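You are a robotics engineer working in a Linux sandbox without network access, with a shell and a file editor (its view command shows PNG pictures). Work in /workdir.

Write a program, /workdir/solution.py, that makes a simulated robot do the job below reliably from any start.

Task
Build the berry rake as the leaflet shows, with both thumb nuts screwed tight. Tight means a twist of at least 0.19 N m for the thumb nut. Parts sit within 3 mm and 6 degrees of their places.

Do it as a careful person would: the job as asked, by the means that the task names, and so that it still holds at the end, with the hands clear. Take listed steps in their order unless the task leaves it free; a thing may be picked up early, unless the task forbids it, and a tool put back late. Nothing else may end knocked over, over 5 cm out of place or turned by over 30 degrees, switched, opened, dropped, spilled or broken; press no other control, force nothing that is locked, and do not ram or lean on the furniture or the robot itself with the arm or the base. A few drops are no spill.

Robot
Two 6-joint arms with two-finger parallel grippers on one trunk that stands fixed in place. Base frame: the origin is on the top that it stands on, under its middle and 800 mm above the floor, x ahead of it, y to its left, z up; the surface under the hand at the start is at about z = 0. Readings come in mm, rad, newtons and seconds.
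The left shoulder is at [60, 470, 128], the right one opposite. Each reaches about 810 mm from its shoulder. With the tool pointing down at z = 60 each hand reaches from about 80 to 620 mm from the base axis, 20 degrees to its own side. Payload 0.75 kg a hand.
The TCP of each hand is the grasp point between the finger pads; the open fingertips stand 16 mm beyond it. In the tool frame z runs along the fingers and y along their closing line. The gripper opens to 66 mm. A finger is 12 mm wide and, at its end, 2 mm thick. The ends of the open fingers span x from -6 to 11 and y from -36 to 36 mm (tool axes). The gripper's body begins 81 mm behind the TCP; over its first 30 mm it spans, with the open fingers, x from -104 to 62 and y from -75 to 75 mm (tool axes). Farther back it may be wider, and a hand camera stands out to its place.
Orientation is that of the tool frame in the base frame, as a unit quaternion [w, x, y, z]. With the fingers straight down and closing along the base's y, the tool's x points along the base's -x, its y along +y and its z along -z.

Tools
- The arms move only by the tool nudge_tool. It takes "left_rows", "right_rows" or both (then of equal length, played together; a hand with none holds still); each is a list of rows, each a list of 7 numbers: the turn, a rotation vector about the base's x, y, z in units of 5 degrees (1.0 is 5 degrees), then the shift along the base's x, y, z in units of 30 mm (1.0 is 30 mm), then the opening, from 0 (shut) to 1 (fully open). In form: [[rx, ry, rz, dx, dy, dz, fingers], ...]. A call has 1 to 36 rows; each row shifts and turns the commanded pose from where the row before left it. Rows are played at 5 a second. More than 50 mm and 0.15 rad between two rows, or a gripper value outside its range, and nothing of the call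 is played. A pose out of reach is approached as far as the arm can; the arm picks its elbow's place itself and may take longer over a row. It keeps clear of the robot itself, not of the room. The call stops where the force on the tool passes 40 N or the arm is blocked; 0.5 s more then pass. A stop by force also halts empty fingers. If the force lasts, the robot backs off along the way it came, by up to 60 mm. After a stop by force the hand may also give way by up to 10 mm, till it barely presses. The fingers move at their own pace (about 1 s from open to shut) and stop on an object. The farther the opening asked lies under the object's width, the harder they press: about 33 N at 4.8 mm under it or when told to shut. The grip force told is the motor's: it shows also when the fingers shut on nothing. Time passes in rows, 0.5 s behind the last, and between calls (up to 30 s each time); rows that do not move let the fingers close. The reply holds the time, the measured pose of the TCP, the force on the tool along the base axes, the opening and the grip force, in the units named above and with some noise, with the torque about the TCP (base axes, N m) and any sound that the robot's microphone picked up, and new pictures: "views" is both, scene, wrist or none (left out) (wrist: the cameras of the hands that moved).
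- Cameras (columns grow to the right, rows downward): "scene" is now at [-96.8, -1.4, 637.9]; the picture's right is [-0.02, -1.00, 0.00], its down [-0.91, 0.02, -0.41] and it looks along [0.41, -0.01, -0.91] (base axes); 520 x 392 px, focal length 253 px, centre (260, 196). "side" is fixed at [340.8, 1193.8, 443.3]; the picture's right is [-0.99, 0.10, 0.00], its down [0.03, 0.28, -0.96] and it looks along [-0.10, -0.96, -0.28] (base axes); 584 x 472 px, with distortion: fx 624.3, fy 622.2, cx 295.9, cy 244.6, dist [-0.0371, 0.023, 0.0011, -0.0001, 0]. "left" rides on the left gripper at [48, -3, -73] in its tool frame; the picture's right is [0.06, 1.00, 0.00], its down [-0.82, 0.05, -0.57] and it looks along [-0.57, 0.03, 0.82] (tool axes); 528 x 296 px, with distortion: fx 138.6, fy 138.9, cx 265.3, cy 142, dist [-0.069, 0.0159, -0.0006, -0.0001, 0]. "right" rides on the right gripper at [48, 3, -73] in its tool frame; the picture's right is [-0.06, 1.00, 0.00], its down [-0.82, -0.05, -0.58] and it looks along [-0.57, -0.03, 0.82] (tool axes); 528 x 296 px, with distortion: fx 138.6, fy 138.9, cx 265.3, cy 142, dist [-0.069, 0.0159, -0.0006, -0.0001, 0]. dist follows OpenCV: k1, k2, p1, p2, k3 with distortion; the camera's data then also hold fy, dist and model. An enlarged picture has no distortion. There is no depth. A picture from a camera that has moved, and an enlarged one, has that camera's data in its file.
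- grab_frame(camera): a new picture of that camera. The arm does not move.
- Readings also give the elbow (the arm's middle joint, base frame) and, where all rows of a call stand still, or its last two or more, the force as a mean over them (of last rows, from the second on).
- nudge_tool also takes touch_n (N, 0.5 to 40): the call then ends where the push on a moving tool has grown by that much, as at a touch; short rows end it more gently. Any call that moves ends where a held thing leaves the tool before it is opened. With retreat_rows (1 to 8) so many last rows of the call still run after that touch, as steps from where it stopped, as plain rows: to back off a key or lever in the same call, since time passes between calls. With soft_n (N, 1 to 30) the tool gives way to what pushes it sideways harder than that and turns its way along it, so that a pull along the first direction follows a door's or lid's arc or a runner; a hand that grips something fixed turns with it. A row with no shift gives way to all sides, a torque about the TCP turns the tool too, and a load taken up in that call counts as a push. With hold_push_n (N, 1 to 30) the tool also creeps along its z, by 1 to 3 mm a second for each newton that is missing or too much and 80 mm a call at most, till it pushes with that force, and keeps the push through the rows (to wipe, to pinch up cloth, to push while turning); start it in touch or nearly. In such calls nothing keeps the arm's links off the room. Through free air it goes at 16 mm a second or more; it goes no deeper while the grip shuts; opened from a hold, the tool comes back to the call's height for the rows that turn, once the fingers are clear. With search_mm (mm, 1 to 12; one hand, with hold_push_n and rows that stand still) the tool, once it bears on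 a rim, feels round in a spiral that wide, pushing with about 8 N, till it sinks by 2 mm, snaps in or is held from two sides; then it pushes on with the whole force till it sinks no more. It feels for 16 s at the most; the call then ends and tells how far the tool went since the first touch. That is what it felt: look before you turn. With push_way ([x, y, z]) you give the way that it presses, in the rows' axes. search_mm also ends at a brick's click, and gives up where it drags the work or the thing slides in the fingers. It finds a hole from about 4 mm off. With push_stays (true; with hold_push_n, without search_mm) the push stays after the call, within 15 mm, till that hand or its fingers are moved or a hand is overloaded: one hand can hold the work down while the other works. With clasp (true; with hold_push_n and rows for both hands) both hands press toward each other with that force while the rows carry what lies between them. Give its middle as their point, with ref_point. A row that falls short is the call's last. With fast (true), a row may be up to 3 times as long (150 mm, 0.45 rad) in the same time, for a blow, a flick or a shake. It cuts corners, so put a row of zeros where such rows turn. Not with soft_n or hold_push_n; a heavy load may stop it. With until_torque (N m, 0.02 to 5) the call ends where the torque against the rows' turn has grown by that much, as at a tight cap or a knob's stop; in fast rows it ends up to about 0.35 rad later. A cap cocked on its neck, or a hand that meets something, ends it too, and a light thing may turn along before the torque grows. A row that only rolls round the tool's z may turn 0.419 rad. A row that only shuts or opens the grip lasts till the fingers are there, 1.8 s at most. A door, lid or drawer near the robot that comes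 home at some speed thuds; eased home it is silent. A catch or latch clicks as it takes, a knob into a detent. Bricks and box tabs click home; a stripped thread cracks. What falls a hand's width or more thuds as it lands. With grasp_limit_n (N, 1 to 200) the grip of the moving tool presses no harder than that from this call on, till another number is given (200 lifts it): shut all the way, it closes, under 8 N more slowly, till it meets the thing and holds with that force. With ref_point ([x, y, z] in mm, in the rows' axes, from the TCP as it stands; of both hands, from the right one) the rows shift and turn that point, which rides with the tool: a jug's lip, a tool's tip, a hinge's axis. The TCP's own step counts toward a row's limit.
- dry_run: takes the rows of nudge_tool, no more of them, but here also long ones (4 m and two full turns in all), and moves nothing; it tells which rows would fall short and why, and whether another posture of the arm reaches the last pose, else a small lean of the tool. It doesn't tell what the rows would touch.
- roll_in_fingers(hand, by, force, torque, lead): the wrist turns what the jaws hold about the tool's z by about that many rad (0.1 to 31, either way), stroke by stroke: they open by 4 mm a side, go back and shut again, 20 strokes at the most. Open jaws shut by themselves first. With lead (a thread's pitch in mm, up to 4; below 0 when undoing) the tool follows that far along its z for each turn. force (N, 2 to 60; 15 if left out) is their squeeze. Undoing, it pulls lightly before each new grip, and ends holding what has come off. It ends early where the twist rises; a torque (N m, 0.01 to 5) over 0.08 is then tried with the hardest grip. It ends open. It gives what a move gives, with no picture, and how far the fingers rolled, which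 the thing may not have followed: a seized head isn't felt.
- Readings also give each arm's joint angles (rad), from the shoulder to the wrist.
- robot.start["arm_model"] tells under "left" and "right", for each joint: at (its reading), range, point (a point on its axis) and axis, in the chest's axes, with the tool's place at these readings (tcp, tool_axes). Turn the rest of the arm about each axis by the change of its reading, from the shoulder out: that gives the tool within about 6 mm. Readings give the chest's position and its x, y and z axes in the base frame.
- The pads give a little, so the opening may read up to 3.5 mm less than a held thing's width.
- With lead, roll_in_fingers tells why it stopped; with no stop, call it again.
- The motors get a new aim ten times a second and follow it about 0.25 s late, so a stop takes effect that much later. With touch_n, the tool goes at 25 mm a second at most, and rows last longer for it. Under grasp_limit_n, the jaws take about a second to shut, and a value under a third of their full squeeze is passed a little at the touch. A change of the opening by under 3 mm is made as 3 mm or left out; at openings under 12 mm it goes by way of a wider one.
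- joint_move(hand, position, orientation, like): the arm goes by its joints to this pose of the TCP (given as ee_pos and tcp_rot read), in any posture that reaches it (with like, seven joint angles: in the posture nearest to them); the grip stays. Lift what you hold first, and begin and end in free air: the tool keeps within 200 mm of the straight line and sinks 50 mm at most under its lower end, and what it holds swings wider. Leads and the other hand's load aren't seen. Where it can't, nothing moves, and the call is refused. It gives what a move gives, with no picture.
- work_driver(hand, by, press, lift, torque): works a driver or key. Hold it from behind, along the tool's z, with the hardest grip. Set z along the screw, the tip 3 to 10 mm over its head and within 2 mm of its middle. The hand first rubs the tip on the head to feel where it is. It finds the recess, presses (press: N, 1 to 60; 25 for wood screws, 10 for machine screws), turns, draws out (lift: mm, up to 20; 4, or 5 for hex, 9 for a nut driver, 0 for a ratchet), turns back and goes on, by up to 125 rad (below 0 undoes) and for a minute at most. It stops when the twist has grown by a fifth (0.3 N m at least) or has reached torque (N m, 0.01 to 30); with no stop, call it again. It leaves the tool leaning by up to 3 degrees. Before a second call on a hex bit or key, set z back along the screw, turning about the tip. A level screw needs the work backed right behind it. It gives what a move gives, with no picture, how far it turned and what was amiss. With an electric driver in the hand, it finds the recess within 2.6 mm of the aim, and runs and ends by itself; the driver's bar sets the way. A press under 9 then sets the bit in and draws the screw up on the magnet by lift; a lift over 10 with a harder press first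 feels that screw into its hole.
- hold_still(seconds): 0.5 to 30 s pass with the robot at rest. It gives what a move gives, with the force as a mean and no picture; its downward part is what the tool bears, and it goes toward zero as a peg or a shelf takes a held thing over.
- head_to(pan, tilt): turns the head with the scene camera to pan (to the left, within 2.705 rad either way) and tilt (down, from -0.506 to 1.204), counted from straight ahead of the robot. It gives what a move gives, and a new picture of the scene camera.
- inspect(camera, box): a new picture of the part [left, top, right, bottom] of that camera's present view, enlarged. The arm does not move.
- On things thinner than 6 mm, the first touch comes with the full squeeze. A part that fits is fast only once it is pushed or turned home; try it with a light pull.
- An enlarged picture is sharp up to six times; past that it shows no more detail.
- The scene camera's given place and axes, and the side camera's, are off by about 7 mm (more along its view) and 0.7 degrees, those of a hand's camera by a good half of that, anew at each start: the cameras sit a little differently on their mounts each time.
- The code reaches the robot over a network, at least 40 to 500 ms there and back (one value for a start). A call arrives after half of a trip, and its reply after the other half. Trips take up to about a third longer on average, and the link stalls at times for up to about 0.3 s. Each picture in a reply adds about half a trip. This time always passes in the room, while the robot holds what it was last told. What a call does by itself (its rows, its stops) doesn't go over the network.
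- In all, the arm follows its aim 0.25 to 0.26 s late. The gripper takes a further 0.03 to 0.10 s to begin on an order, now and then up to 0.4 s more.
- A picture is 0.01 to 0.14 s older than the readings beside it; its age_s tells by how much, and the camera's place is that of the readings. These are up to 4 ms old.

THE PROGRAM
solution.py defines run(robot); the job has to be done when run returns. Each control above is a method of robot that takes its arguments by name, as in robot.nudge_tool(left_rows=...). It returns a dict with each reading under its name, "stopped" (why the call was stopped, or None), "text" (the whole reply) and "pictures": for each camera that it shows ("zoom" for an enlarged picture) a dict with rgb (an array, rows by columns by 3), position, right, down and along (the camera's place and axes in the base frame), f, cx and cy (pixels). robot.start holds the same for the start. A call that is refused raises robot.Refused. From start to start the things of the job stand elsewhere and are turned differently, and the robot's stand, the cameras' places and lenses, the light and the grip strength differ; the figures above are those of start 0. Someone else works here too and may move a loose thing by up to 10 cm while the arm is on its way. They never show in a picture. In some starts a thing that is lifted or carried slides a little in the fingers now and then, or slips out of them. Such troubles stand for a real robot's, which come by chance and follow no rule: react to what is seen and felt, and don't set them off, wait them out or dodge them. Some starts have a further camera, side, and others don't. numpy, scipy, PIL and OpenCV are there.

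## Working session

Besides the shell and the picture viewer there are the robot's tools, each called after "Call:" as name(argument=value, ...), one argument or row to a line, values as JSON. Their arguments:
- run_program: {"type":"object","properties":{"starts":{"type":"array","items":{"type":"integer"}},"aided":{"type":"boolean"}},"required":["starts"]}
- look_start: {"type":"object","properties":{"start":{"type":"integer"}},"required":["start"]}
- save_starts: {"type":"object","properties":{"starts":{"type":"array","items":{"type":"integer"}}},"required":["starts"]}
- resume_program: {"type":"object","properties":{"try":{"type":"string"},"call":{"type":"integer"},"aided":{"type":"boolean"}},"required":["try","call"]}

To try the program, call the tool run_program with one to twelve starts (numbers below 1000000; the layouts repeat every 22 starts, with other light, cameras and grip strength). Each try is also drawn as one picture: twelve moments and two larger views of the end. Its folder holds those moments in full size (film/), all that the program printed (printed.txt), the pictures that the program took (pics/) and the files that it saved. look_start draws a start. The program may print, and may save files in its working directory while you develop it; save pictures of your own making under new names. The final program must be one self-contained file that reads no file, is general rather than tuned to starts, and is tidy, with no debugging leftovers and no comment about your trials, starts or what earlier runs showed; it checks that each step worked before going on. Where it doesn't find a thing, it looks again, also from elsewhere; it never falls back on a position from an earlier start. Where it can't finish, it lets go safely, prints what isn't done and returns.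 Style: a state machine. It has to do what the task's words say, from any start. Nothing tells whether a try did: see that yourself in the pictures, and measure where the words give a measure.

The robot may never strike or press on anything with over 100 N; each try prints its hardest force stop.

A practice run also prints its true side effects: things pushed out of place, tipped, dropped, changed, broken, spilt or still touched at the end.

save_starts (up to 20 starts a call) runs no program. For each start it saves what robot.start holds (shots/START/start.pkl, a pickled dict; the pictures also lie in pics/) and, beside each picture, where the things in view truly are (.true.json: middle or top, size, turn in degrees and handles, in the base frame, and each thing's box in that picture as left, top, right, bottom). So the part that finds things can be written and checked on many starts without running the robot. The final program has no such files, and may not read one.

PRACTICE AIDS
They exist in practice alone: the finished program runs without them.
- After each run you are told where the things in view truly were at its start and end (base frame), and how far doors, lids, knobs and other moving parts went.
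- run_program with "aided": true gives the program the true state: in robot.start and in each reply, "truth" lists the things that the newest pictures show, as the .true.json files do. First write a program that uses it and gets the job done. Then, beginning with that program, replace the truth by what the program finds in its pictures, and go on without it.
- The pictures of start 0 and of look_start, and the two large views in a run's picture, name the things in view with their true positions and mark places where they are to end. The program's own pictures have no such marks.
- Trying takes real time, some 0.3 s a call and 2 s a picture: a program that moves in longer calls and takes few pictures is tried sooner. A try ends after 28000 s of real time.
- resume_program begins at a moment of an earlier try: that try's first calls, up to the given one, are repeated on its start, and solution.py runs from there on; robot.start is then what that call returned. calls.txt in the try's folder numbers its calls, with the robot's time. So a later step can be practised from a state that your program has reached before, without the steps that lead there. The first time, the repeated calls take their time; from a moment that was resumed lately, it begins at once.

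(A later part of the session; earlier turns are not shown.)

```bash
cd /workdir && cat src/80_job.py
```

```text
# ---------------------------------------------------------------- the job

Step = namedtuple('Step', 'name parts seat')
SIDES, NUTS = ('near side', 'far side'), ('first nut', 'second nut')
STEPS = (Step('comb', ('comb',), COMB_SEAT),
         Step('right side', SIDES, SIDE_SEATS['right']), Step('left side', SIDES, SIDE_SEATS['left']),
         Step('gate', ('gate',), GATE_SEAT), Step('top board', ('top',), TOP_SEAT), Step('handle', ('handle',), HANDLE_SEAT),
         Step('right nut', NUTS, NUT_SEATS['right']), Step('left nut', NUTS, NUT_SEATS['left']))


class State(Enum):
    SURVEY = auto()
    CALIBRATE = auto()
    CHOOSE = auto()
    LOCATE = auto()
    SCOUT = auto()
    PLAN = auto()
    PICK = auto()
    HAND_OVER = auto()
    SET_DOWN = auto()
    FIT = auto()
    VERIFY = auto()
    SCREW = auto()
    RETIGHTEN = auto()
    RECOVER = auto()
    REGRIP = auto()
    GIVE_UP = auto()
    FINISH = auto()
    END = auto()


class Job:
    """The state machine; each state is the method of its name and returns the next state."""
    PATIENCE = 8
    # Places to look down from, in the board's frame: x, y and the tool's yaw.
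    LOOKOUTS = {'right': ((-110, -20, 0), (30, -130, 90), (30, 130, -90), (-110, -260, 0), (40, -260, 0), (110, 0, 180)),
                'left': ((-110, 180, 0), (40, 200, 0), (-110, 400, 0), (40, 400, 0))}

    def __init__(self, robot):
        self.link, self.world = Link(robot), World()
        self.head = Head(self.link, self.world)
        self.hands = {name: Hand(Arm(self.link, name), self.world) for name in ('right', 'left')}
        self.number = self.transfer = None
        self.setbacks, self.plans, self.failed, self.scouted = 0, 0, [], False

    def run(self, state=State.SURVEY):
        while state is not State.END:
            try:
                state = getattr(self, state.name.lower())()
            except (Setback, self.link.robot.Refused) as trouble:
                print('%s: %s' % (state.name.lower(), trouble))
                self.setbacks += 1
                if state in (State.PICK, State.HAND_OVER, State.SET_DOWN, State.FIT, State.VERIFY):
                    self.failed.append(self.transfer)
                state = State.RECOVER if self.setbacks <= self.PATIENCE else State.GIVE_UP

    # ---- what is known

    @property
    def step(self):
        return STEPS[self.number]

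    @property
    def hand(self):
        return self.hands[self.transfer.arm.name]

    def planner(self):
        return Planner(self.world, [hand.arm for hand in self.hands.values()], self.failed)

    def fitted(self, step):
        """The part that sits at this step's seat, if any."""
        for name in step.parts:
            part = self.world.parts[name]
            if part.seat is not None and np.allclose(part.seat[:3, 3], step.seat[:3, 3], atol=1):
                return part
        return None

    def done(self, step):
        part = self.fitted(step)
        return part is not None and (part.screwed or part.shape is not NUT)

    def candidates(self):
        """The parts that may serve for the present step."""
        taken = [self.fitted(step) for step in STEPS[:self.number]]
        return [self.world.parts[name] for name in self.step.parts if self.world.parts[name] not in taken]

    def park(self, but=None):
        for hand in self.hands.values():
            if hand is not but:
                hand.park()

    def onward(self):
        """The state that takes the held part on."""
        if self.transfer.goal is None:
            return State.HAND_OVER
        return State.SET_DOWN if self.transfer.seat is None else State.FIT

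    def beside(self, other, action):
        """Does something with one hand while the other one counts as standing in the room."""
        self.world.other_hand = gripper_shapes(other.arm.tool, other.arm.opening)
        try:
            action()
        finally:
            self.world.other_hand = []

    def hand_at(self, nut):
        """Brings the nearest hand that reaches a nut on its stud over it."""
        able = [hand for hand in self.hands.values() if hand.nut_grip(nut.seat, THREAD_LENGTH) is not None]
        if not able:
            raise Setback('no hand reaches the %s' % nut.name)
        hand = min(able, key=lambda hand: np.linalg.norm(hand.arm.tool[:3, 3] - nut.middle()))
        self.park(but=hand)
        hand.go_over_nut(nut)
        return hand

    def add_leads(self, plan):
        """A part that fell right over the place that it came from or was going to may be lying there."""
        part = plan.part
        if len(part.leads) == 1:
            places = [plan.start] + ([] if plan.seat is None else [self.world.body @ shifted(plan.seat, z=part.kind.proud)])
            part.leads[:0] = [T for T in places if np.linalg.norm(T[:2, 3] - part.leads[0][:2, 3]) < 15]

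    def is_home(self, part, seat):
        """Looks whether the part sits at this seat, and notes it if it does."""
        off = self.hand.check_seated(part, shifted(seat, z=part.kind.proud))
        distance = np.linalg.norm(off[3:])
        turn, most = (tilt_of(part.T), 8) if part.shape is NUT else (np.degrees(np.linalg.norm(off[:3])), 4)
        print('the %s sits %.1f mm and %.1f degrees off its place' % (part.name, distance, turn))
        highest = apply(inv(self.world.body @ seat) @ part.T, part.kind.marks)[:, 2].max() - part.kind.proud
        if distance < 2.5 and turn < most and highest < 3.2:
            part.seat = seat
        return part.seat is not None

    def fell_into_seat(self):
        """Whether the part that is about to be picked up already sits where it is to go."""
        part, seat = self.transfer.part, self.transfer.seat
        if seat is None or part.seat is not None:
            return False
        found = inv(self.world.body) @ part.T
        seat = min(alike(part, seat), key=lambda like: angle_between(like, found))
        off = twist_between(shifted(seat, z=part.kind.proud), found, apply(seat, part.shape.middle))
        return np.linalg.norm(off[3:]) < 5 and np.linalg.norm(off[:3]) < 0.3 and self.is_home(part, seat)

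    # ---- the states

    def survey(self):
        self.park()
        self.head.find_board()
        for name in ('comb',) + NUTS:
            self.world.parts[name].T = self.head.search(self.world.parts[name])
        return State.CALIBRATE

    def calibrate(self):
        for hand in reversed(self.hands.values()):
            if not hand.calibrated:
                hand.calibrate()
                hand.park()
        return State.CHOOSE

    def choose(self):
        number = next((n for n, step in enumerate(STEPS) if not self.done(step)), len(STEPS))
        if number != self.number:
            self.number, self.setbacks, self.plans, self.failed = number, 0, 0, []
        if number == len(STEPS):
            return State.RETIGHTEN
        return State.LOCATE if self.fitted(self.step) is None else State.SCREW

    def locate(self):
        """Makes sure of where the parts for this step lie, and of the loose ones that could be in their way."""
        self.park()
        self.scouted = False
        wanted = self.candidates()
        loose = [self.world.parts[name] for name in NUTS if self.number < 3]
        missing = []
        for part in wanted + loose:
            if part.seat is None and (part.T is None or self.head.confirm(part, part.T, spread(2, 2, 2, 2)) is None):
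                part.T, part.leads = None, part.leads or ([] if part.T is None else [part.T])
                missing.append(part)
        for part in missing:
            part.T = self.head.search(part)
        return State.SCOUT if all(part.T is None for part in wanted) or self.setbacks in (3, 5, 7) else State.PLAN

    def scout(self):
        """Looks for the parts with a hand's camera: where the head saw them, and then all over the board."""
        self.scouted = True
        for part in self.candidates():
            if part.seat is None:
                part.T = next((T for T in self.sightings(part) if T is not None), part.T)
        if all(part.T is None for part in self.candidates()):
            raise Setback('no %s is to be seen' % self.step.name)
        return State.PLAN

    def sightings(self, part):
        """What each hand in turn sees of the part."""
        rounds = [(self.hands[name], [(*apply(self.world.board, (x, y, 0))[:2], yaw) for x, y, yaw in places])
                  for name, places in self.LOOKOUTS.items()]
        if part.T is not None:
            x, y, _ = part.middle()
            hand = self.hands['left' if y > 0 else 'right']
            rounds.insert(0, (hand, [(x, y, yaw * -hand.arm.side) for yaw in (0, 90, -60)]))
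        for hand, places in rounds:
            self.park(but=hand)
            yield hand.scout(part, places)

    def plan(self):
        self.plans += 1
        if self.plans > 8 + 3 * self.setbacks:
            raise Setback('no headway is made with the %s' % self.step.name)
        world, planner = self.world, self.planner()
        wanted = [part for part in self.candidates() if part.T is not None]
        blocking = [part for part in world.parts.values() if self.number < 3
                    and part.loose() and part.shape is NUT and world.in_the_way(part, part.T)]
        self.transfer = blocking and planner.aside(blocking[0]) or planner.step(wanted, self.step.seat)
        if self.transfer is not None:
            return State.PICK
        if self.scouted:
            raise Setback('no grip serves for the %s' % self.step.name)
        return State.SCOUT

    def pick(self):
        self.park(but=self.hand)
        if not self.hand.approach(self.transfer):
            return State.PLAN
        if self.fell_into_seat():
            return State.CHOOSE
        self.hand.pick(self.transfer)
        return self.onward()

    def hand_over(self):
        """Rights a part that had fallen over by passing it to the other hand."""
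        giver, part = self.hand, self.transfer.part
        plan = self.planner().take_over(part, giver.arm, giver.present_pinch(), self.step.seat)
        if plan is None:
            return State.REGRIP
        taker = spare = self.hands[plan.arm.name]
        giver.hold_up(plan.start)
        try:
            self.beside(giver, lambda: taker.take_over(part, plan.pinch))
            self.transfer, spare = plan, giver
        finally:
            self.beside(self.hand, spare.back_away)
            part.T = None
        taker.check_hold()
        taker.sight_held()
        return self.onward()

    def set_down(self):
        self.hand.set_down(self.transfer.goal)
        return State.CHOOSE

    def fit(self):
        (self.hand.slot_in if self.transfer.part.shape is SIDE else self.hand.fit_on)(self.transfer.seat)
        self.hand.let_go()
        return State.VERIFY

    def verify(self):
        part, seat = self.transfer.part, self.transfer.seat
        if not self.is_home(part, levelled(seat, seat[2, 3])):
            raise Setback('the %s is not home' % part.name)
        return State.CHOOSE

    def screw(self):
        nut = self.fitted(self.step)
        hand = self.hand_at(nut)
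        hand.run_down(nut)
        nut.tight = hand.tighten(nut, 2)
        hand.let_go()
        off = hand.check_seated(nut, nut.seat)
        print('the %s is %s, %.1f mm over its place' % (self.step.name, 'tight' if nut.tight else 'down', off[5]))
        if off[5] > 2.0:
            raise Setback('the %s has stuck short of the handle' % self.step.name)
        if not nut.tight and not self.setbacks:
            raise Setback('the fingers slip on the %s' % self.step.name)
        nut.screwed = True
        return State.CHOOSE

    def retighten(self):
        """Tries the first nut again, now that the second one presses on the handle too."""
        nut = self.fitted(STEPS[-2])
        hand = self.hand_at(nut)
        nut.tight = hand.tighten(nut, 1)
        hand.let_go()
        return State.FINISH

    def recover(self):
        """Gets the hands clear, finds the rake again and goes on with what is still held."""
        if self.number is None:
            return State.SURVEY
        for hand in self.hands.values():
            hand.draw_back()
        self.park()
        self.head.find_rake()
        if self.transfer is None:
            return State.CHOOSE
        if self.hand.arm.held is None:
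            self.add_leads(self.transfer)
            return State.CHOOSE
        hand, goal, again = self.hand, self.transfer.goal, sum(plan is self.transfer for plan in self.failed) % 2
        if hand.sight_held(needed=False) and again and not hand.askew() and (goal is None or hand.can_set(goal, 20)):
            return self.onward()
        return State.REGRIP

    def regrip(self):
        """Puts down a part that lies badly in the fingers; one that can't stand by itself is set right on the board."""
        hand = self.hand
        stands = hand.arm.held.shape not in (SIDE, GATE) or tilt_of(hand.pinch.lie) > 1
        place = self.planner().way_down(hand.arm, hand.present_pinch() if stands else hand.pinch)
        if place is None:
            raise Setback('no place serves to put the %s down' % hand.arm.held.name)
        if stands:
            hand.set_down(place)
            return State.CHOOSE
        hand.square_up(place)
        return State.FIT

    def give_up(self):
        """Lays down what is held and gets the hands clear, as far as that can be done."""
        for hand in self.hands.values():
            for action in (hand.draw_back, lambda: self.lay_down(hand), hand.park):
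                try:
                    if hand.calibrated and (hand.arm.held is not None or not hand.parked()):
                        action()
                except (Setback, self.link.robot.Refused) as trouble:
                    print('give_up: %s' % trouble)
        print('not done: ' + (', '.join(step.name for step in STEPS if not self.done(step)) or 'the last check'))
        return State.END

    def lay_down(self, hand):
        if hand.arm.held is not None:
            place = self.planner().way_down(hand.arm, hand.present_pinch())
            if place is not None:
                hand.travel(hand.above(place @ inv(hand.arm.in_hand), 25, 12))
            hand.sink(hand.lowest(hand.arm.tool) + BOARD_TOP, 4.0)
            hand.ease()
            hand.let_go()

    def finish(self):
        self.park()
        unsure = [step.name for step in STEPS[-2:] if not self.fitted(step).tight]
        print('not done: the full torque on the ' + ' and the '.join(unsure) if unsure else 'the rake is built and both nuts are tight')
        return State.END


def run(robot):
    Job(robot).run()
```

```bash
cd /workdir && sed -n 1,458p src/70_hand.py
```

```text
# ---------------------------------------------------------------- what a hand does

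class Hand:
    """The skills of one arm."""
    # Views of the board for calibration, in the board's frame: x, y, z, yaw, lean.
    LOOKS = {'right': ((0, -20, 150, 0, 0), (32, -40, 150, 90, 0), (40, -230, 130, 90, 0), (0, -130, 140, 180, 0),
                       (-50, -40, 140, 0, 25), (30, -30, 140, -70, 0), (-40, 150, 120, 40, 20)),
             'left': ((0, 240, 140, 0, 0), (40, 150, 140, -90, 0), (30, 330, 120, -90, 0), (-20, 60, 150, -50, 20),
                      (20, 220, 130, 70, 0), (0, 40, 150, 0, 0))}
    ON_NUT, ROUND_NUT = 24.7, 34.0

    def __init__(self, arm, world):
        self.arm, self.world, self.pinch = arm, world, None
        self.calibrated, self.drag = False, 3.0
        self.free = None            # the arm's bias before it began to press
        self.rest = grasp(200, 470 * arm.side, 290, 0)

    # ---- going about

    def travel(self, goal):
        for leg in route(self.world, self.arm, goal):
            if np.abs(leg[-1] - self.arm.q).max() > 0.012:
                self.arm.drive(leg)
                self.check_hold()

    def above(self, T, height, least=0.0):
        """T raised by that height, or as much of it as the arm reaches."""
        for up in np.linspace(height, least, 6):
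            if self.arm.solve(shifted(T, z=up)) is not None:
                return shifted(T, z=up)
        raise Setback('out of reach')

    def rise(self, height, pace):
        """Goes straight up by that height or most of it; at the end of its reach the arm draws in as it rises."""
        arm = self.arm
        goals = [shifted(arm.tool, z=up) for up in np.linspace(height, height / 2, 4)]
        goal = next((T for T in goals if arm.solve(T) is not None), None)
        goal = within_reach(arm, goals[0]) if goal is None else goal
        if goal is not None:
            arm.move(goal, pace)

    def parked(self):
        return np.linalg.norm(self.arm.tool[:3, 3] - self.rest[:3, 3]) < 40

    def park(self):
        arm = self.arm
        if self.parked():
            return
        if self.world.board is not None:
            return self.travel(self.rest)
        arm.move(within_reach(arm, shifted(arm.tool, z=self.rest[2, 3] - arm.tool[2, 3])), 30)
        arm.move(self.rest, 35)

    def go_over(self, tool):
        """Goes to about this pose, higher if something stands there; False if it can't."""
        arm = self.arm
        for up in (0, 35, 70):
            goal = within_reach(arm, shifted(tool, z=up))
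            if goal is not None and elbow_room(self.world, arm, arm.solve(goal)) > 25:
                self.travel(goal)
                arm.send([], rest=1)
                return True
        return False

    def calibrate(self):
        """Learns the arm's and its camera's errors from several views of the board."""
        arm, world = self.arm, self.world
        group = [(shape, T) for shape, T in world.standing() if shape not in (COMB, NUT)]
        fingers_seen, good = arm.sight_fingers(), 0
        for look in self.LOOKS[arm.name]:
            if not self.go_over(world.board @ grasp(*look)):
                continue
            view = arm.view()
            pivot = arm.tool[:3, 3]
            fit = Fitter([view], group, np.eye(4), arm.doubt(), arm.finger_masks(), pivot).search(100 if good < 2 else 20)
            if fit.good(0.42, 120):
                arm.learn(arm.q, inv(fit.T) @ view.place, pivot, fit.evidence)
                good += 1
            fingers_seen = fingers_seen or arm.sight_fingers()
        self.calibrated = good >= 3 and fingers_seen
        if not self.calibrated:
            raise Setback('the %s arm could not be calibrated' % arm.name)

    # ---- looking

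    def view_of(self, shape, T, margin=12.0):
        grown = shape.corners + margin * np.sign(shape.corners - shape.middle)
        return self.arm.view(self.ahead(apply(T, grown)))

    def ahead(self, points):
        """The points, those behind the camera drawn forward."""
        camera = self.arm.tool @ self.arm.mount()
        local = apply(inv(camera), points)
        local[:, 2] = np.maximum(local[:, 2], 30)
        return apply(camera, local)

    def scout(self, part, places):
        """Looks for a part from over these places in turn, given as x, y and the tool's yaw; returns its pose or None."""
        arm = self.arm
        for x, y, yaw in places:
            if self.go_over(grasp(x, y, 120, yaw)):
                T = search(self.world, part, [arm.view()], lambda points: arm.view(self.ahead(points)), arm.finger_masks())
                if T is not None:
                    return T
        return None

    def sight_part(self, part, sigma, view=None):
        """Refits a part that should lie about where it was last seen; False if it doesn't show there."""
        view = view or self.view_of(part.shape, part.T, 10 + 1.5 * sigma[3])
        hiding = self.arm.finger_masks() + self.world.standing(part)
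        sigma = np.maximum(sigma, spread(0, part.kind.spin, 0, 0))
        fit = Fitter([view], part.shape, part.T, sigma, hiding, part.middle(), part.T).search()
        seen = borne_out(view, part, fit, self.arm.finger_masks(), 0.38)
        if seen:
            part.T = self.world.settled(part, fit.T)
        return seen

    def lies_reversed(self, part, tool):
        """Looks steeply down on a part, from a pose near this one: whether it lies the other way round than was thought."""
        x, y, z = apply(part.T, part.kind.twin.turn[:3, 3] / 2)
        looks = [grasp(x, y, z + 45, yaw_of(part.T @ pose(rz=yaw)), lean) for lean in (0, -15, -30, -42) for yaw in (90, -90)]
        look = min((T for T in looks if self.arm.solve(T) is not None), key=lambda T: angle_between(T, tool), default=tool)
        lead = 0.0
        for up in (0, 20, -8):
            if abs(lead) < 0.08 and self.go_over(shifted(look, z=up)):
                view = self.view_of(part.shape, part.T, 19)
                if self.sight_part(part, spread(4, 4, 6, 7), view):
                    lead += other_way_round(view, part, self.arm.finger_masks() + self.world.standing(part))
        part.doubtful = lead > -0.08
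        return lead > 0.04

    def sight_held(self, more=(), needed=True):
        """Measures how the part lies in the fingers: about as it did, or else slid or turned between the pads."""
        arm, part = self.arm, self.arm.held
        views = [self.view_of(part.shape, arm.tool @ arm.in_hand, 9), *more]
        sway = 2.0 if part.shape in (GATE, HANDLE, NUT) else 0.5
        pivot = apply(arm.tool, (TIP_X, 0, TIP_Z - 4))
        hiding = arm.finger_masks() + [(shape, self.world.body @ seat) for shape, seat in self.world.rake(part)]

        def fitted(guess, turn, slide, tries, keep):
            sigma = np.r_[np.radians([sway, turn, 1.0]), slide, 0.5, slide]
            return Fitter(views, part.shape, guess, sigma, hiding, pivot, arm.tool).search(tries, keep)

        fit = fitted(arm.tool @ arm.in_hand, 3.0, 2.0, 40, 6)
        for _ in range(2):
            slid = fitted(fit.T, 13.0, 5.0, 200, 10)
            if slid.match < fit.match + 0.04:
                break
            fit = fitted(slid.T, 3.0, 2.0, 20, 3)
        seen = borne_out(views[0], part, fit, arm.finger_masks(), 0.33)
        if seen:
            arm.in_hand = inv(arm.tool) @ fit.T
        elif needed:
            raise Setback('the %s does not show in the fingers' % part.name)
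        return seen

    def sight_rake(self, more=(), without=None):
        """Measures where the rake stands: roughly by all of it, then finely by its body."""
        arm, world = self.arm, self.world
        views = [self.view_of(BODY, world.body, 5), *more]
        hiding = arm.finger_masks() + ([(arm.held.shape, arm.tool @ arm.in_hand)] if arm.held else [])
        if without is not None:
            hiding.append((without.shape, without.T))
        pivot, rake = apply(world.body, (0, 0, 40)), world.rake(without)

        def fitted(guess, yaw, lateral, tries):
            return Fitter(views, rake, levelled(guess, BOARD_TOP), spread(0.4, yaw, lateral, 0.7), hiding, pivot).search(tries)

        fit = fitted(world.body, 1.5, 3, 30)
        if not fit.good(0.5, 60):
            fit = max(fit, fitted(fitted(world.body, 5, 9, 150).T, 1.5, 3, 10), key=lambda f: f.match)
        if not fit.good(0.33, 60):
            raise Setback('the rake does not show where it stood')
        hiding += [(shape, fit.T @ seat) for shape, seat in rake[1:]]
        world.move_body(Fitter(views, BODY, levelled(fit.T, BOARD_TOP), spread(0.15, 0.4, 0.6, 0.25), hiding, pivot).refine(fit.T).T)

    # ---- holding

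    def holds(self):
        return self.arm.opening > self.pinch.width - 5

    def present_pinch(self):
        return self.pinch._replace(tool=inv(self.arm.in_hand))

    def askew(self):
        """Whether the held part has turned far between the pads."""
        return angle_between(inv(self.arm.in_hand), self.pinch.tool) > np.radians(10)

    def can_set(self, T, lift):
        """Whether the held part, as it now lies in the fingers, can be lowered to T from that height."""
        return effort(self.world, self.arm, self.arm.held, T, self.present_pinch(), lift) is not None

    def check_hold(self):
        if self.arm.held is not None and not self.holds():
            raise Setback('the %s has left the fingers' % self.arm.held.name)

    def sink(self, depth, firmness=8.0, step=3.0, overrun=10.0):
        """Lowers the tool by that depth, or till it is borne with so many newtons beyond the joints' drag.

        The aim goes no farther than the overrun beyond a tool that has stopped.
        """
        arm = self.arm
        start, short = arm.tool, 0.0
        self.free = arm.bias() if self.free is None else self.free
        while start[2, 3] - arm.tool[2, 3] < depth - 0.6:
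            gone = start[2, 3] - arm.tool[2, 3]
            down = min(step, depth - gone + 0.3)
            arm.move(shifted(start, z=-gone - down))
            went = start[2, 3] - arm.tool[2, 3] - gone
            if went > 0.6 * down:
                short, self.free = 0.0, arm.bias() if arm.force[2] < self.drag + 2.5 else self.free
                self.drag += 0.25 * np.clip(arm.force[2] - self.drag, -2, 1)
            else:
                short += down - went
            if short > overrun or (short > 2.5 and arm.force[2] > self.drag + firmness):
                break

    def ease(self):
        """Stops pressing, without lifting."""
        free, self.free = self.free, None
        if free is not None:
            self.arm.relax(free)

    def approach(self, plan):
        """Goes over the part and looks; returns whether the planned pinch still serves."""
        arm, part, pinch = self.arm, plan.part, plan.pinch
        part.T, arm.order = plan.start, min(pinch.width + 14, arm.FULL_OPENING)
        if part.doubtful and self.lies_reversed(part, part.T @ pinch.tool):
            part.T = part.T @ part.kind.twin.turn
            return False
        self.travel(self.above(part.T @ pinch.tool, 45, 25))
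        if not self.sight_part(part, spread(4, 4, 6, 7)):
            raise Setback('the %s is not where it was' % part.name)
        if effort(self.world, arm, part, part.T, pinch, 22) is None:
            return False
        arm.settle(shifted(part.T @ pinch.tool, z=22), (2, 2, 3))
        self.sight_part(part, spread(1.5, 1.5, 1.5, 1.5))
        return True

    def pick(self, plan):
        arm, part, pinch = self.arm, plan.part, plan.pinch
        tool = part.T @ pinch.tool
        wide, narrow = (self.world.clearance(arm.cloud(tool, opening), part) for opening in (arm.order, pinch.width + 8))
        if wide < min(5, narrow - 1):
            arm.grip(pinch.width + 8)
        arm.settle(shifted(tool, z=13), (1, 1, 2))
        arm.settle(tool, (1, 1, 0.8), tries=8)
        if arm.tool[2, 3] > tool[2, 3] + 1.5:
            self.sink(arm.tool[2, 3] - tool[2, 3], 4.0)
            self.ease()
        self.close_on(part, pinch)
        part.T = None
        self.rise(max(28, part.kind.entry + 4), 5.0)
        self.check_hold()
        self.sight_held()

    def close_on(self, part, pinch):
        """Shuts the fingers that are round the part; for a gate that lies, they first touch the ground."""
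        arm, tool = self.arm, part.T @ pinch.tool
        if np.abs(twist_between(arm.tool, tool, apply(tool, (TIP_X, 0, TIP_Z)))[3:]).max() > 3.0:
            raise Setback('the fingers did not get round the %s' % part.name)
        if part.shape is GATE and tilt_of(pinch.lie) > 1:
            self.sink(7.0, 3.0, 2.0, 5.0)
            self.ease()
        arm.grip(0)
        if abs(arm.opening - pinch.width + 1.5) > 3.5:
            raise Setback('the fingers shut to %.1f mm on the %s' % (arm.opening, part.name))
        in_hand = inv(arm.tool) @ part.T
        in_hand[1, 3] -= apply(in_hand, apply(pinch.tool, (TIP_X, 0, TIP_Z - 4)))[1]
        arm.held, arm.in_hand, self.pinch = part, in_hand, pinch
        part.seat, part.leads = None, []

    def hold_up(self, place):
        arm = self.arm
        self.travel(place @ inv(arm.in_hand))
        self.sight_held()
        arm.held.T = arm.tool @ arm.in_hand

    def take_over(self, part, pinch):
        """Takes hold of the part that the other hand holds up."""
        arm = self.arm
        arm.order = pinch.width + 14
        self.travel(part.T @ pinch.tool @ pose(z=-55))
        for back, sigma in ((25, spread(4, 4, 6, 6)), (12, spread(1.5, 1.5, 1.5, 1.5))):
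            if not self.sight_part(part, sigma):
                raise Setback('the %s does not show in the other hand' % part.name)
            arm.settle(part.T @ pinch.tool @ pose(z=-back), (1.5, 1.5, 1.5))
        arm.settle(part.T @ pinch.tool, (1, 1, 1), tries=8)
        self.close_on(part, pinch)

    def back_away(self):
        """Leaves a part to the other hand: opens, draws back the way the fingers point and goes to rest."""
        self.open_up()
        if not self.parked():
            self.arm.move(within_reach(self.arm, self.arm.tool @ pose(z=-50)), 6.0)
            self.park()

    def open_up(self):
        arm = self.arm
        if arm.held is not None:
            arm.held.T, arm.held = arm.tool @ arm.in_hand, None
        if arm.order < arm.opening - 3:
            arm.grip(max(arm.opening + 9, 20))

    def let_go(self):
        self.open_up()
        self.rise(30, 6.0)

    def draw_back(self):
        """After a setback: goes up with what it still holds, or else with open fingers."""
        arm = self.arm
        self.ease()
        if arm.held is not None and not self.holds():
            arm.held.leads, arm.held = [self.world.landing(arm.held, arm.tool @ arm.in_hand)], None
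        if arm.held is None:
            self.open_up()
        if not self.parked():
            self.rise(30, 5.0)

    def lowest(self, tool):
        """How far the held part's lowest corner is over the board with the tool at this pose."""
        return apply(tool @ self.arm.in_hand, self.arm.held.shape.cloud)[:, 2].min() - BOARD_TOP

    def set_down(self, place):
        """Sets the held part down at a free place on the board."""
        arm = self.arm
        self.travel(self.above(place @ inv(arm.in_hand), 25, 12))
        self.sight_held(needed=False)
        arm.settle(shifted(place, z=6) @ inv(arm.in_hand), (3, 3, 1.5), tries=4)
        self.sink(self.lowest(arm.tool) - self.pinch.gap + 1.5, 4.0)
        self.ease()
        self.let_go()

    def square_up(self, place):
        """Presses the held part's lower edge on the board, so that it turns back between the pads."""
        tool = place @ self.pinch.tool
        self.travel(self.above(tool, 12 - self.lowest(tool), 5 - self.lowest(tool)))
        self.sink(self.arm.tool[2, 3] - tool[2, 3] + 3, 14.0)
        self.ease()
        self.rise(25, 5.0)
        self.sight_held()

    # ---- fitting

    def holding_at(self, place):
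        """The tool's pose that has the held part at this pose in the body's frame."""
        return self.world.body @ place @ inv(self.arm.in_hand)

    def held_points(self, points):
        """Where points of the held part are, in the body's frame."""
        return apply(inv(self.world.body) @ self.arm.tool @ self.arm.in_hand, points)

    def heights_over(self, seat):
        return self.held_points(self.arm.held.kind.marks)[:, 2] - seat[2, 3]

    def sight_both(self):
        close = [self.arm.view()]
        self.sight_held(more=close)
        self.sight_rake(close)

    def line_up(self, place, within, marks=None):
        marks = self.arm.held.kind.marks if marks is None else marks
        return self.arm.settle(self.holding_at(place), within, apply(self.arm.in_hand, marks), 16)

    def hover(self, place):
        """Brings the held part just over a place in the rake and measures both anew."""
        part = self.arm.held
        peek = part.kind.peek
        self.travel(self.above(self.holding_at(shifted(place, x=-peek)), 14 if peek else 26, 6))
        self.sight_both()
        if not self.can_set(self.world.body @ place, 6):
            raise Setback('the %s cannot be put in as it lies in the fingers' % part.name)
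        self.arm.move(self.above(self.holding_at(place), 14, 6), 10.0)
        self.line_up(shifted(place, z=4), (1.5, 1.5, 1.5))
        (self.sight_held if peek else self.sight_both)()

    def fit_on(self, seat):
        """Lowers the held part over its pegs or studs, or into its notches; where it catches part way, it is eased past."""
        arm, kind = self.arm, self.arm.held.kind
        low, leeway = self.pinch.gap or kind.proud - 1.5, 3.6
        for dx, dy in ((0, 0), (0, 0), (-0.8, 0), (0.8, 0), (0, 0.8), (0, -0.8)):
            self.hover(shifted(seat, z=kind.entry))
            start = kind.entry + 2
            for firmness in (7.0, 12.0, 12.0):
                self.line_up(shifted(seat, dx, dy, start), (kind.play, kind.play, 1.0))
                self.sink(self.heights_over(seat).mean() - low, firmness)
                self.ease()
                self.check_hold()
                self.sight_held()
                height = self.heights_over(seat).max()
                if height < low + leeway:
                    return
                if height >= kind.entry - 4:
                    break
                start, leeway = height + 4, min(leeway + 0.4, 4.8)
            self.lift_out(seat)
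        raise Setback('the %s does not go on' % arm.held.name)

    def lift_out(self, seat):
        """Draws the held part straight up, clear of what it was to go on."""
        self.rise(max(self.arm.held.kind.entry + 6 - self.heights_over(seat).min(), 6), 4.0)
        self.check_hold()

    def slot_in(self, seat):
        """Dips the tongue's front corner into the slot, slides it to the slot's end and lets the rest down."""
        arm, front = self.arm, SIDE_TONGUE[0]

        def dipped(pitch, back, depth, aside=0.0):
            return seat @ pose(front[0] + back, aside, SLOT_DEPTH - depth) @ pose(ry=-pitch) @ pose(-front[0])

        def behind():
            return apply(inv(seat), self.held_points(front))[0] - front[0]

        def let_down(aside):
            """True once both corners are down; one that stays up is drawn toward the middle of the slot."""
            self.free = arm.bias()
            for pitch, back, depth in ((5, 1.5, 5), (5, -1, 5.3), (3.5, -1.5, 5.6), (2, -2, 5.8), (0, -2, 6)):
                arm.move(self.holding_at(dipped(pitch, min(back, behind() - 0.6), depth, aside)))
            for _ in range(4):
                heights = self.heights_over(seat)
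                self.sink(max(heights[0], heights.mean()) + 0.3)
                self.ease()
                self.sight_held()
                front_up, rear_up = self.heights_over(seat)
                if max(front_up, rear_up) < 3.5:
                    return True
                if min(front_up, rear_up) > SLOT_DEPTH - 1.5:
                    break
                way = (self.world.body @ seat)[:3, 0] * (-2.0 if rear_up > front_up + 1 else 2.5)
                arm.move(shifted(arm.tool, *way))
            return False

        self.hover(dipped(5, 4, 0))
        for aside in (0, 0, 0.6, -0.6, 0, 1.1, -1.1, 0, 0.6, -0.6):
            self.line_up(dipped(5, 4, -1.5, aside), (1.5, 0.35, 0.9), [front, (15, 0, 0)])
            self.sink(self.heights_over(seat)[0] - SLOT_DEPTH + 4.5)
            self.ease()
            self.check_hold()
            if self.heights_over(seat)[0] < SLOT_DEPTH - 2.5 and let_down(aside):
                return
            self.lift_out(seat)
            self.sight_both()
            if self.askew():
                break
        raise Setback('the %s does not go in' % arm.held.name)

    def check_seated(self, part, seat):
        """Looks at a part just fitted; returns the twist by which it is off its seat."""
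        part.T = self.world.body @ seat
        view = self.view_of(part.shape, part.T)
        self.sight_rake([view], part)
        part.T = self.world.body @ seat
        if not self.sight_part(part, spread(2, 1.5, 1.5, 3), view):
            raise Setback('the %s does not show in its seat' % part.name)
        return twist_between(self.world.body @ seat, part.T, part.middle())
```

```bash
cd /workdir && cat src/40_arm.py
```

```text
# ---------------------------------------------------------------- the arms

class Setback(Exception):
    """A step didn't work; the state machine decides what to try next."""


class Link:
    """The robot with its newest readings."""

    def __init__(self, robot):
        self.robot, self.readings = robot, robot.start

    def call(self, tool, **arguments):
        reply = getattr(self.robot, tool)(**arguments)
        if 'left_ee_pos' in reply:
            self.readings = reply
        return reply

    def enlarge(self, camera, whole, points, most=6.0):
        """An enlarged picture that holds the points; whole is a View with that camera's lens and place."""
        size = np.array([whole.width, whole.height], float)
        uv = np.clip(whole.project(points), 0, size)
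        half = size / 2 * np.clip((np.ptp(uv, axis=0) / size).max(), 1 / most, 1)
        middle = np.clip((uv.min(axis=0) + uv.max(axis=0)) / 2, half, size - half)
        return self.call('inspect', camera=camera, box=np.r_[middle - half, middle + half].round(1).tolist())['pictures']['zoom']


class Arm:
    """One arm. Its poses are true ones: the readings with a calibration learnt from its camera."""
    FULL_OPENING = 66.0
    LONGEST_REACH = 600.0
    BLOCKED = 9.0               # mm by which the aim runs ahead of a tool that has met something
    LONGEST_LAG = 42.0          # more than sag and pressing ever put between the aim and the tool
    # Calibration: joint zeros, sag of three joints, shift of the foot, twist of the camera's mount.
    DOUBT = np.r_[np.radians([1.0, 1.5, 1.5, 2.5, 2.5, 3.0, 0.3, 0.3, 0.3]), 9, 9, 1.5, np.radians([0.5] * 3), 3, 3, 7]
    SCATTER = np.radians([0.06, 0.07, 0.07, 0.08, 0.08, 0.1])
    FOOT = Shape([lathe([(116, -40), (116, 80), (95, 98)], weight=0)])      # the room that the robot keeps its hand out of

    def __init__(self, link, name):
        self.link, self.name = link, name
        start = link.robot.start
        model = start['arm_model'][name]
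        chest = frame(np.array(start['chest axes']).T, start['chest position'])
        self.used = [j for j, axis in enumerate(model['axis']) if np.linalg.norm(axis) > 0.5]
        self.axes = unit(np.array(model['axis'])[self.used] @ chest[:3, :3].T)
        self.points = apply(chest, np.array(model['point'])[self.used])
        self.zero = np.array(model['at'])[self.used]
        self.range = np.array(model['range'])[self.used]
        self.end = chest @ frame(Rotation.from_matrix(np.array(model['tool_axes']).T).as_matrix(), model['tcp'])
        self.shoulder = self.points[1]
        self.side = np.sign(self.shoulder[1])
        self.lens = start['pictures'][name]
        self.given_mount = inv(self.end) @ camera_pose(self.lens)
        self.error, self.covariance = np.zeros(len(self.DOUBT)), np.diag(self.DOUBT ** 2)
        self.sightings = []
        self.slack = np.zeros(6)
        self.order = start[name + '_opening']
        self.held, self.in_hand = None, None
        self.read()
        self.aim = self.chain(self.q)[0]
        if self.aim[2, 2] < -0.999:
            # A hand that hangs about straight down has been told exactly that.
            self.aim = twisted(self.aim, np.r_[np.cross(self.aim[:3, 2], (0, 0, -1)), 0, 0, 0], self.aim[:3, 3])

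    # ---- kinematics

    def chain(self, q):
        """The tool's pose, the Jacobian and the joints' places at these angles."""
        T, axes, points = np.eye(4), [], []
        for axis, point, angle in zip(self.axes, self.points, q - self.zero):
            axes.append(T[:3, :3] @ axis)
            points.append(apply(T, point))
            R = turn_matrix(axis * angle)
            T = T @ frame(R, point - R @ point)
        T, axes, points = T @ self.end, np.array(axes), np.array(points)
        return T, np.r_[axes.T, np.cross(axes, T[:3, 3] - points).T], points

    def true_tool(self, q, error=None):
        error = self.error if error is None else error
        J = self.chain(q)[1]
        sag = np.zeros(6)
        sag[[1, 2, 4]] = error[6:9] * J[5, [1, 2, 4]] / (500, 300, 200)
        return shifted(self.chain(q + error[:6] + sag)[0], *error[9:12])

    def mount(self, error=None):
        error = self.error if error is None else error
        return self.given_mount @ twisted(np.eye(4), error[12:], np.zeros(3))

    def solve(self, T, margin=0.0):
        """The joint angles for a true pose of the tool, or None where it is out of reach."""
        wrist = apply(T, (0, 0, -200)) - self.error[9:12] - self.shoulder
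        if not 150 < np.linalg.norm(wrist) < self.LONGEST_REACH - margin or np.hypot(*wrist[:2]) < 70:
            return None
        q = np.array([np.arctan2(-self.side * wrist[1], wrist[0]), 0.1, 1.6, 0.0, 1.3, 0.0])
        q[5] = wrap(q[5] + turn_vector(T @ inv(self.chain(q)[0])) @ self.chain(q)[1][:3, 5], 2 * np.pi)
        for _ in range(30):
            miss = twist_between(self.true_tool(q), T)
            if np.abs(miss[:3]).max() < 2e-4 and np.abs(miss[3:]).max() < 0.03:
                q[5] = wrap(q[5], 2 * np.pi)
                within = (q > self.range[:, 0] + 0.06).all() and (q < self.range[:, 1] - 0.06).all()
                return q if within and q[4] > 0.25 else None
            step = np.linalg.lstsq(self.chain(q)[1], miss, rcond=None)[0]
            q = q + step * min(1.0, 0.4 / np.abs(step).max())
        return None

    def foot_room(self, q, opening):
        """How far the gripper keeps from the arm's own foot, as the robot reckons it."""
        return self.FOOT.distance(apply(self.chain(q)[0], gripper_cloud(opening)) - self.shoulder * (1, 1, 0))

    # ---- readings and pictures

    def read(self, given=None):
        """Takes over the newest readings; the tool's pose as read sharpens the rounded joint angles."""
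        readings = self.link.readings
        weight = 1 / np.array([3e-4] * 3 + [0.1] * 3)
        if given is None:
            w, x, y, z = readings[self.name + '_tcp_rot']
            given = frame(Rotation.from_quat([x, y, z, w]).as_matrix(), readings[self.name + '_ee_pos'])
            weight[:3] /= 2.5
        q = np.array(readings[self.name + '_joint angles'])[self.used]
        T, J, _ = self.chain(q)
        A = np.r_[J * weight[:, None], np.eye(6) / 5e-4]
        self.q = q + np.linalg.lstsq(A, np.r_[twist_between(T, given) * weight, np.zeros(6)], rcond=None)[0]
        self.tool = self.true_tool(self.q)
        self.opening = readings[self.name + '_opening']
        self.force = np.array(readings[self.name + '_wrist_force'])

    def view(self, points=None, most=6.0):
        """A picture of these points, or else of all that lies ahead of the fingers."""
        if points is None:
            points = apply(self.tool @ self.mount(), [(x, y, 100) for x in (-95, 95) for y in (-85, 15)])
        picture = self.link.enlarge(self.name, View(self.lens, self.tool @ self.mount()), points, most)
        self.read(camera_pose(picture) @ inv(self.given_mount))
        return View(picture, self.tool @ self.mount())

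    def finger_masks(self):
        return gripper_shapes(self.tool, self.opening)[:2]

    def cloud(self, T, opening=None):
        """Points all over the gripper and what it holds, with the tool at T."""
        points = gripper_cloud(max(self.opening, self.order) if opening is None else opening)
        if self.held is not None:
            points = np.vstack([points, apply(self.in_hand, self.held.shape.cloud)])
        return apply(T, points)

    # ---- calibration

    def _camera(self, q, error):
        """The camera's pose at these joint angles; with none, its pose in the tool frame."""
        return self.mount(error) if q is None else self.true_tool(q, error) @ self.mount(error)

    def _camera_slopes(self, q, pivot):
        here = self._camera(q, self.error)
        return np.array([twist_between(here, self._camera(q, self.error + step), pivot) / step.sum()
                         for step in np.diag(self.DOUBT * 1e-3)]).T

    def doubt(self):
        """The covariance of the camera's pose now, about the TCP."""
        G = self._camera_slopes(self.q, self.tool[:3, 3])
        return G @ self.covariance @ G.T + np.diag(spread(0.25, 0.25, 0.6, 0.6) ** 2)

    def learn(self, q, camera, pivot, evidence):
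        """Adds a measured pose of the camera and fits the calibration to all such poses anew."""
        noise = np.linalg.inv(evidence + np.diag(spread(20, 20, 50, 50) ** -2)) + np.diag(spread(0.12, 0.12, 0.3, 0.3) ** 2)
        self.sightings.append([q, camera, pivot, np.linalg.inv(noise), None])
        for again in range(2):
            H, b = np.diag(self.DOUBT ** -2), -self.error / self.DOUBT ** 2
            for sighting in self.sightings:
                q, camera, pivot, weight, G = sighting
                if G is None or len(self.sightings) < 5:
                    G = sighting[4] = self._camera_slopes(q, pivot)
                miss = twist_between(self._camera(q, self.error), camera, pivot)
                if again:
                    weight = weight / (1 + miss @ weight @ miss / 25)
                H, b = H + G.T @ weight @ G, b + G.T @ weight @ miss
            self.covariance = np.linalg.inv(H)
            self.error = self.error + self.covariance @ b
        self.tool = self.true_tool(self.q)

    def sight_fingers(self):
        """Measures where the camera sits against the open fingertips."""
        tips = [(x, y, z) for x, z in ((14, 24), (-8, -8)) for y in (-50, 50)]
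        view = self.view(apply(self.tool, tips))
        view.place = self.mount()
        fingers = [(shape, pose(y=k * self.opening / 2)) for k, shape in FINGERS.items()]
        pivot = np.array([0, 0, TIP_Z])
        G = self._camera_slopes(None, pivot)
        fit = Fitter([view], fingers, np.eye(4), G @ self.covariance @ G.T, pivot=pivot).search(30)
        if fit.good(0.45, 30):
            self.learn(None, inv(fit.T) @ view.place, pivot, fit.evidence)
        return fit.good(0.45, 30)

    # ---- moving

    def _play(self):
        """Half the band within which friction holds each joint against its motor."""
        reach = abs(self.chain(self.q)[1][5, 1])
        return np.radians([0.28, 0.08 + 0.0012 * reach, 0.33, 0.1, 0.16, 0.26])

    def send(self, poses, rest=1, widest=0.145, **options):
        """Plays the steps between these poses, as the motors count them; returns the last reply."""
        fingers = float(np.clip(self.order / self.FULL_OPENING, 0, 1))
        rows = []
        for step in map(twist_between, poses, poses[1:]):
            count = int(max(np.linalg.norm(step[:3]) / widest, np.linalg.norm(step[3:]) / 48)) + 1
            rows += [step / count] * count
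        rows += [np.zeros(6)] * rest
        for row in rows:
            self.aim = twisted(self.aim, row, self.aim[:3, 3])
        rows = [np.r_[np.degrees(row[:3]) / 5, row[3:] / 30, fingers].round(5).tolist() for row in rows]
        for first in range(0, len(rows), 36):
            reply = self.link.call('nudge_tool', **{self.name + '_rows': rows[first:first + 36]}, **options)
            cut_short = reply['stopped'] or 'out of reach' in reply['text']
            if cut_short:
                break
        self.read()
        reached = self.chain(self.q)[0]
        astray = np.linalg.norm((self.aim - reached)[:3, 3]) > self.LONGEST_LAG or angle_between(self.aim, reached) > 0.3
        if cut_short or astray:
            self.aim, self.slack = reached, np.zeros(6)
        if reply['stopped'] and not options:
            raise Setback('the %s arm was stopped: %s' % (self.name, reply['stopped']))
        if not reply['stopped'] and (astray or "the robot's body" in reply['text']):
            raise Setback('the %s arm has not followed' % self.name)
        return reply

    def bias(self):
        """How far each joint's aim leads it beyond what friction takes up: its sag, and any push on the tool."""
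        T, J, _ = self.chain(self.q)
        return np.linalg.lstsq(J, twist_between(T, self.aim), rcond=None)[0] - self.slack * self._play()

    def relax(self, bias):
        """Takes back the push that has built up since the bias was this; friction keeps the arm where it is."""
        self.slack = np.zeros(6)
        self.send([self.aim, self.chain(self.q + bias)[0]])

    def drive(self, path, chosen=None, eagerness=0.8, **options):
        """Follows a list of joint angles; each joint's aim leads it by what friction holds back."""
        before, play = self.q, self._play()
        start = command = before + self.slack * play
        poses, last, slack = [self.chain(start)[0]], before, self.slack
        for q in path:
            moving = np.abs(q - last) > np.radians(0.05) if chosen is None else chosen
            going = np.sign(q - last)
            lead = np.where(going * slack > eagerness, slack, eagerness * going)
            slack = np.where(moving, lead, slack if chosen is None else 0.6 * slack)
            command, last = q + slack * play, q
            poses.append(self.chain(command)[0])
        reply = self.send(poses, **options)
        went = self.q - before
        self.slack = np.clip((command - self.q) / play, -1, 1)
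        self.slack = np.where((np.abs(went) > np.radians(0.12)) & (went * slack > 0), np.sign(went), self.slack)
        if reply['stopped']:
            self.slack = np.zeros(6)
        return reply

    def line(self, A, B, pace=25.0):
        """Joint angles that take the TCP straight from A to B, or None."""
        qa = self.q if A is None else self.solve(A)
        A = self.tool if A is None else A
        qb = self.solve(B)
        if qa is None or qb is None:
            return None
        count = int(np.ceil(max(np.linalg.norm(B[:3, 3] - A[:3, 3]) / pace, np.abs(qb - qa).max() * 200 / pace,
                                angle_between(A, B) * 220 / pace, 0.5)))
        path = []
        for share in np.arange(1, count) / count:
            q = qa + share * (qb - qa)
            aim = frame(self.true_tool(q)[:3, :3], A[:3, 3] + share * (B[:3, 3] - A[:3, 3]))
            for _ in range(4):
                step = np.linalg.lstsq(self.chain(q)[1], twist_between(self.true_tool(q), aim), rcond=None)[0]
                q = q + step * min(1.0, 0.3 / max(np.abs(step).max(), 1e-9))
            path.append(q)
        return path + [qb]

    def move(self, goal, pace=20.0, **options):
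        path = None if goal is None else self.line(None, goal, pace)
        if path is None:
            raise Setback('out of reach')
        return self.drive(path, **options)

    def misses(self, goal, points, within):
        """The matrix that turns a twist of the tool into the points' moves, in units of their tolerance."""
        levers = apply(self.tool, points) - self.tool[:3, 3]
        return np.vstack([np.c_[np.cross(lever, np.eye(3)), np.eye(3)] / np.array(within)[:, None] for lever in levers])

    def trim(self, goal, points, within):
        """One small step toward the goal, by those joints whose scatter is worth it; False where none is."""
        A = np.vstack([self.misses(goal, points, within) / np.sqrt(len(points)), np.c_[np.eye(3) * 50, np.zeros((3, 3))]])
        miss, AJ = A @ twist_between(self.tool, goal), A @ self.chain(self.q)[1]
        scatter = (np.linalg.norm(AJ, axis=0) * self.SCATTER) ** 2
        best = (miss @ miss, np.zeros(6, bool), np.zeros(6))
        for code in range(1, 64):
            chosen, step = (code >> np.arange(6)) & 1 > 0, np.zeros(6)
            step[chosen] = np.linalg.lstsq(AJ[:, chosen], miss, rcond=None)[0]
            cost = ((AJ @ step - miss) ** 2).sum() + 0.5 * scatter[chosen].sum()
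            if cost < best[0]:
                best = (cost, chosen, step)
        if best[1].any():
            self.drive([self.q + best[2]], best[1], 0.7)
        return bool(best[1].any())

    def settle(self, goal, within, points=((TIP_X, 0, TIP_Z),), tries=12):
        """Brings points of the tool frame to their places, within so many mm along x, y and z, against the joints' friction."""
        miss = twist_between(self.tool, goal)
        if np.linalg.norm(miss[3:]) > 6 or np.linalg.norm(miss[:3]) > 0.05:
            self.move(goal, 10.0)
        free = self.bias()
        for attempt in range(tries):
            miss = twist_between(self.tool, goal)
            leeway = 1 + max(0, attempt - 5) / 10
            if np.abs(self.misses(goal, points, within) @ miss).max() < leeway and np.linalg.norm(miss[:3]) < 0.02 * leeway:
                return True
            if not self.trim(goal, points, within):
                break
            if np.linalg.norm(self.chain(self.q)[1][3:] @ (self.bias() - free)) > self.BLOCKED:
                self.relax(free)
                break
        return False

    def roll(self, angle, pace, **options):
        """Turns the wrist alone, by so many degrees a row; returns why it was stopped, if it was."""
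        self.slack[5] = np.sign(angle)
        return self.send([self.aim, self.aim @ pose(rz=angle)], 0, np.radians(pace), **options)['stopped']

    def roll_freely(self, angle):
        """Turns the empty hand; a wobble of its axis tells that the aim is reckoned askew, which is put right."""
        aim, before = self.aim, self.chain(self.q)[0]
        self.roll(angle, 20.0)
        if abs(angle) > 40:
            x, y, _ = (self.chain(self.q)[0] - before)[:3, 2] @ aim[:3, :3]
            skew = 0.5 * complex(x, y) / (np.exp(1j * np.radians(angle)) - 1)
            self.aim = self.aim @ frame(turn_matrix((-skew.imag, skew.real, 0)), np.zeros(3))

    def grip(self, opening, **options):
        """Sets the fingers and waits for them; returns the opening reached."""
        self.order = float(np.clip(opening, 0, self.FULL_OPENING))
        self.send([], rest=2, **options)
        return self.opening
```

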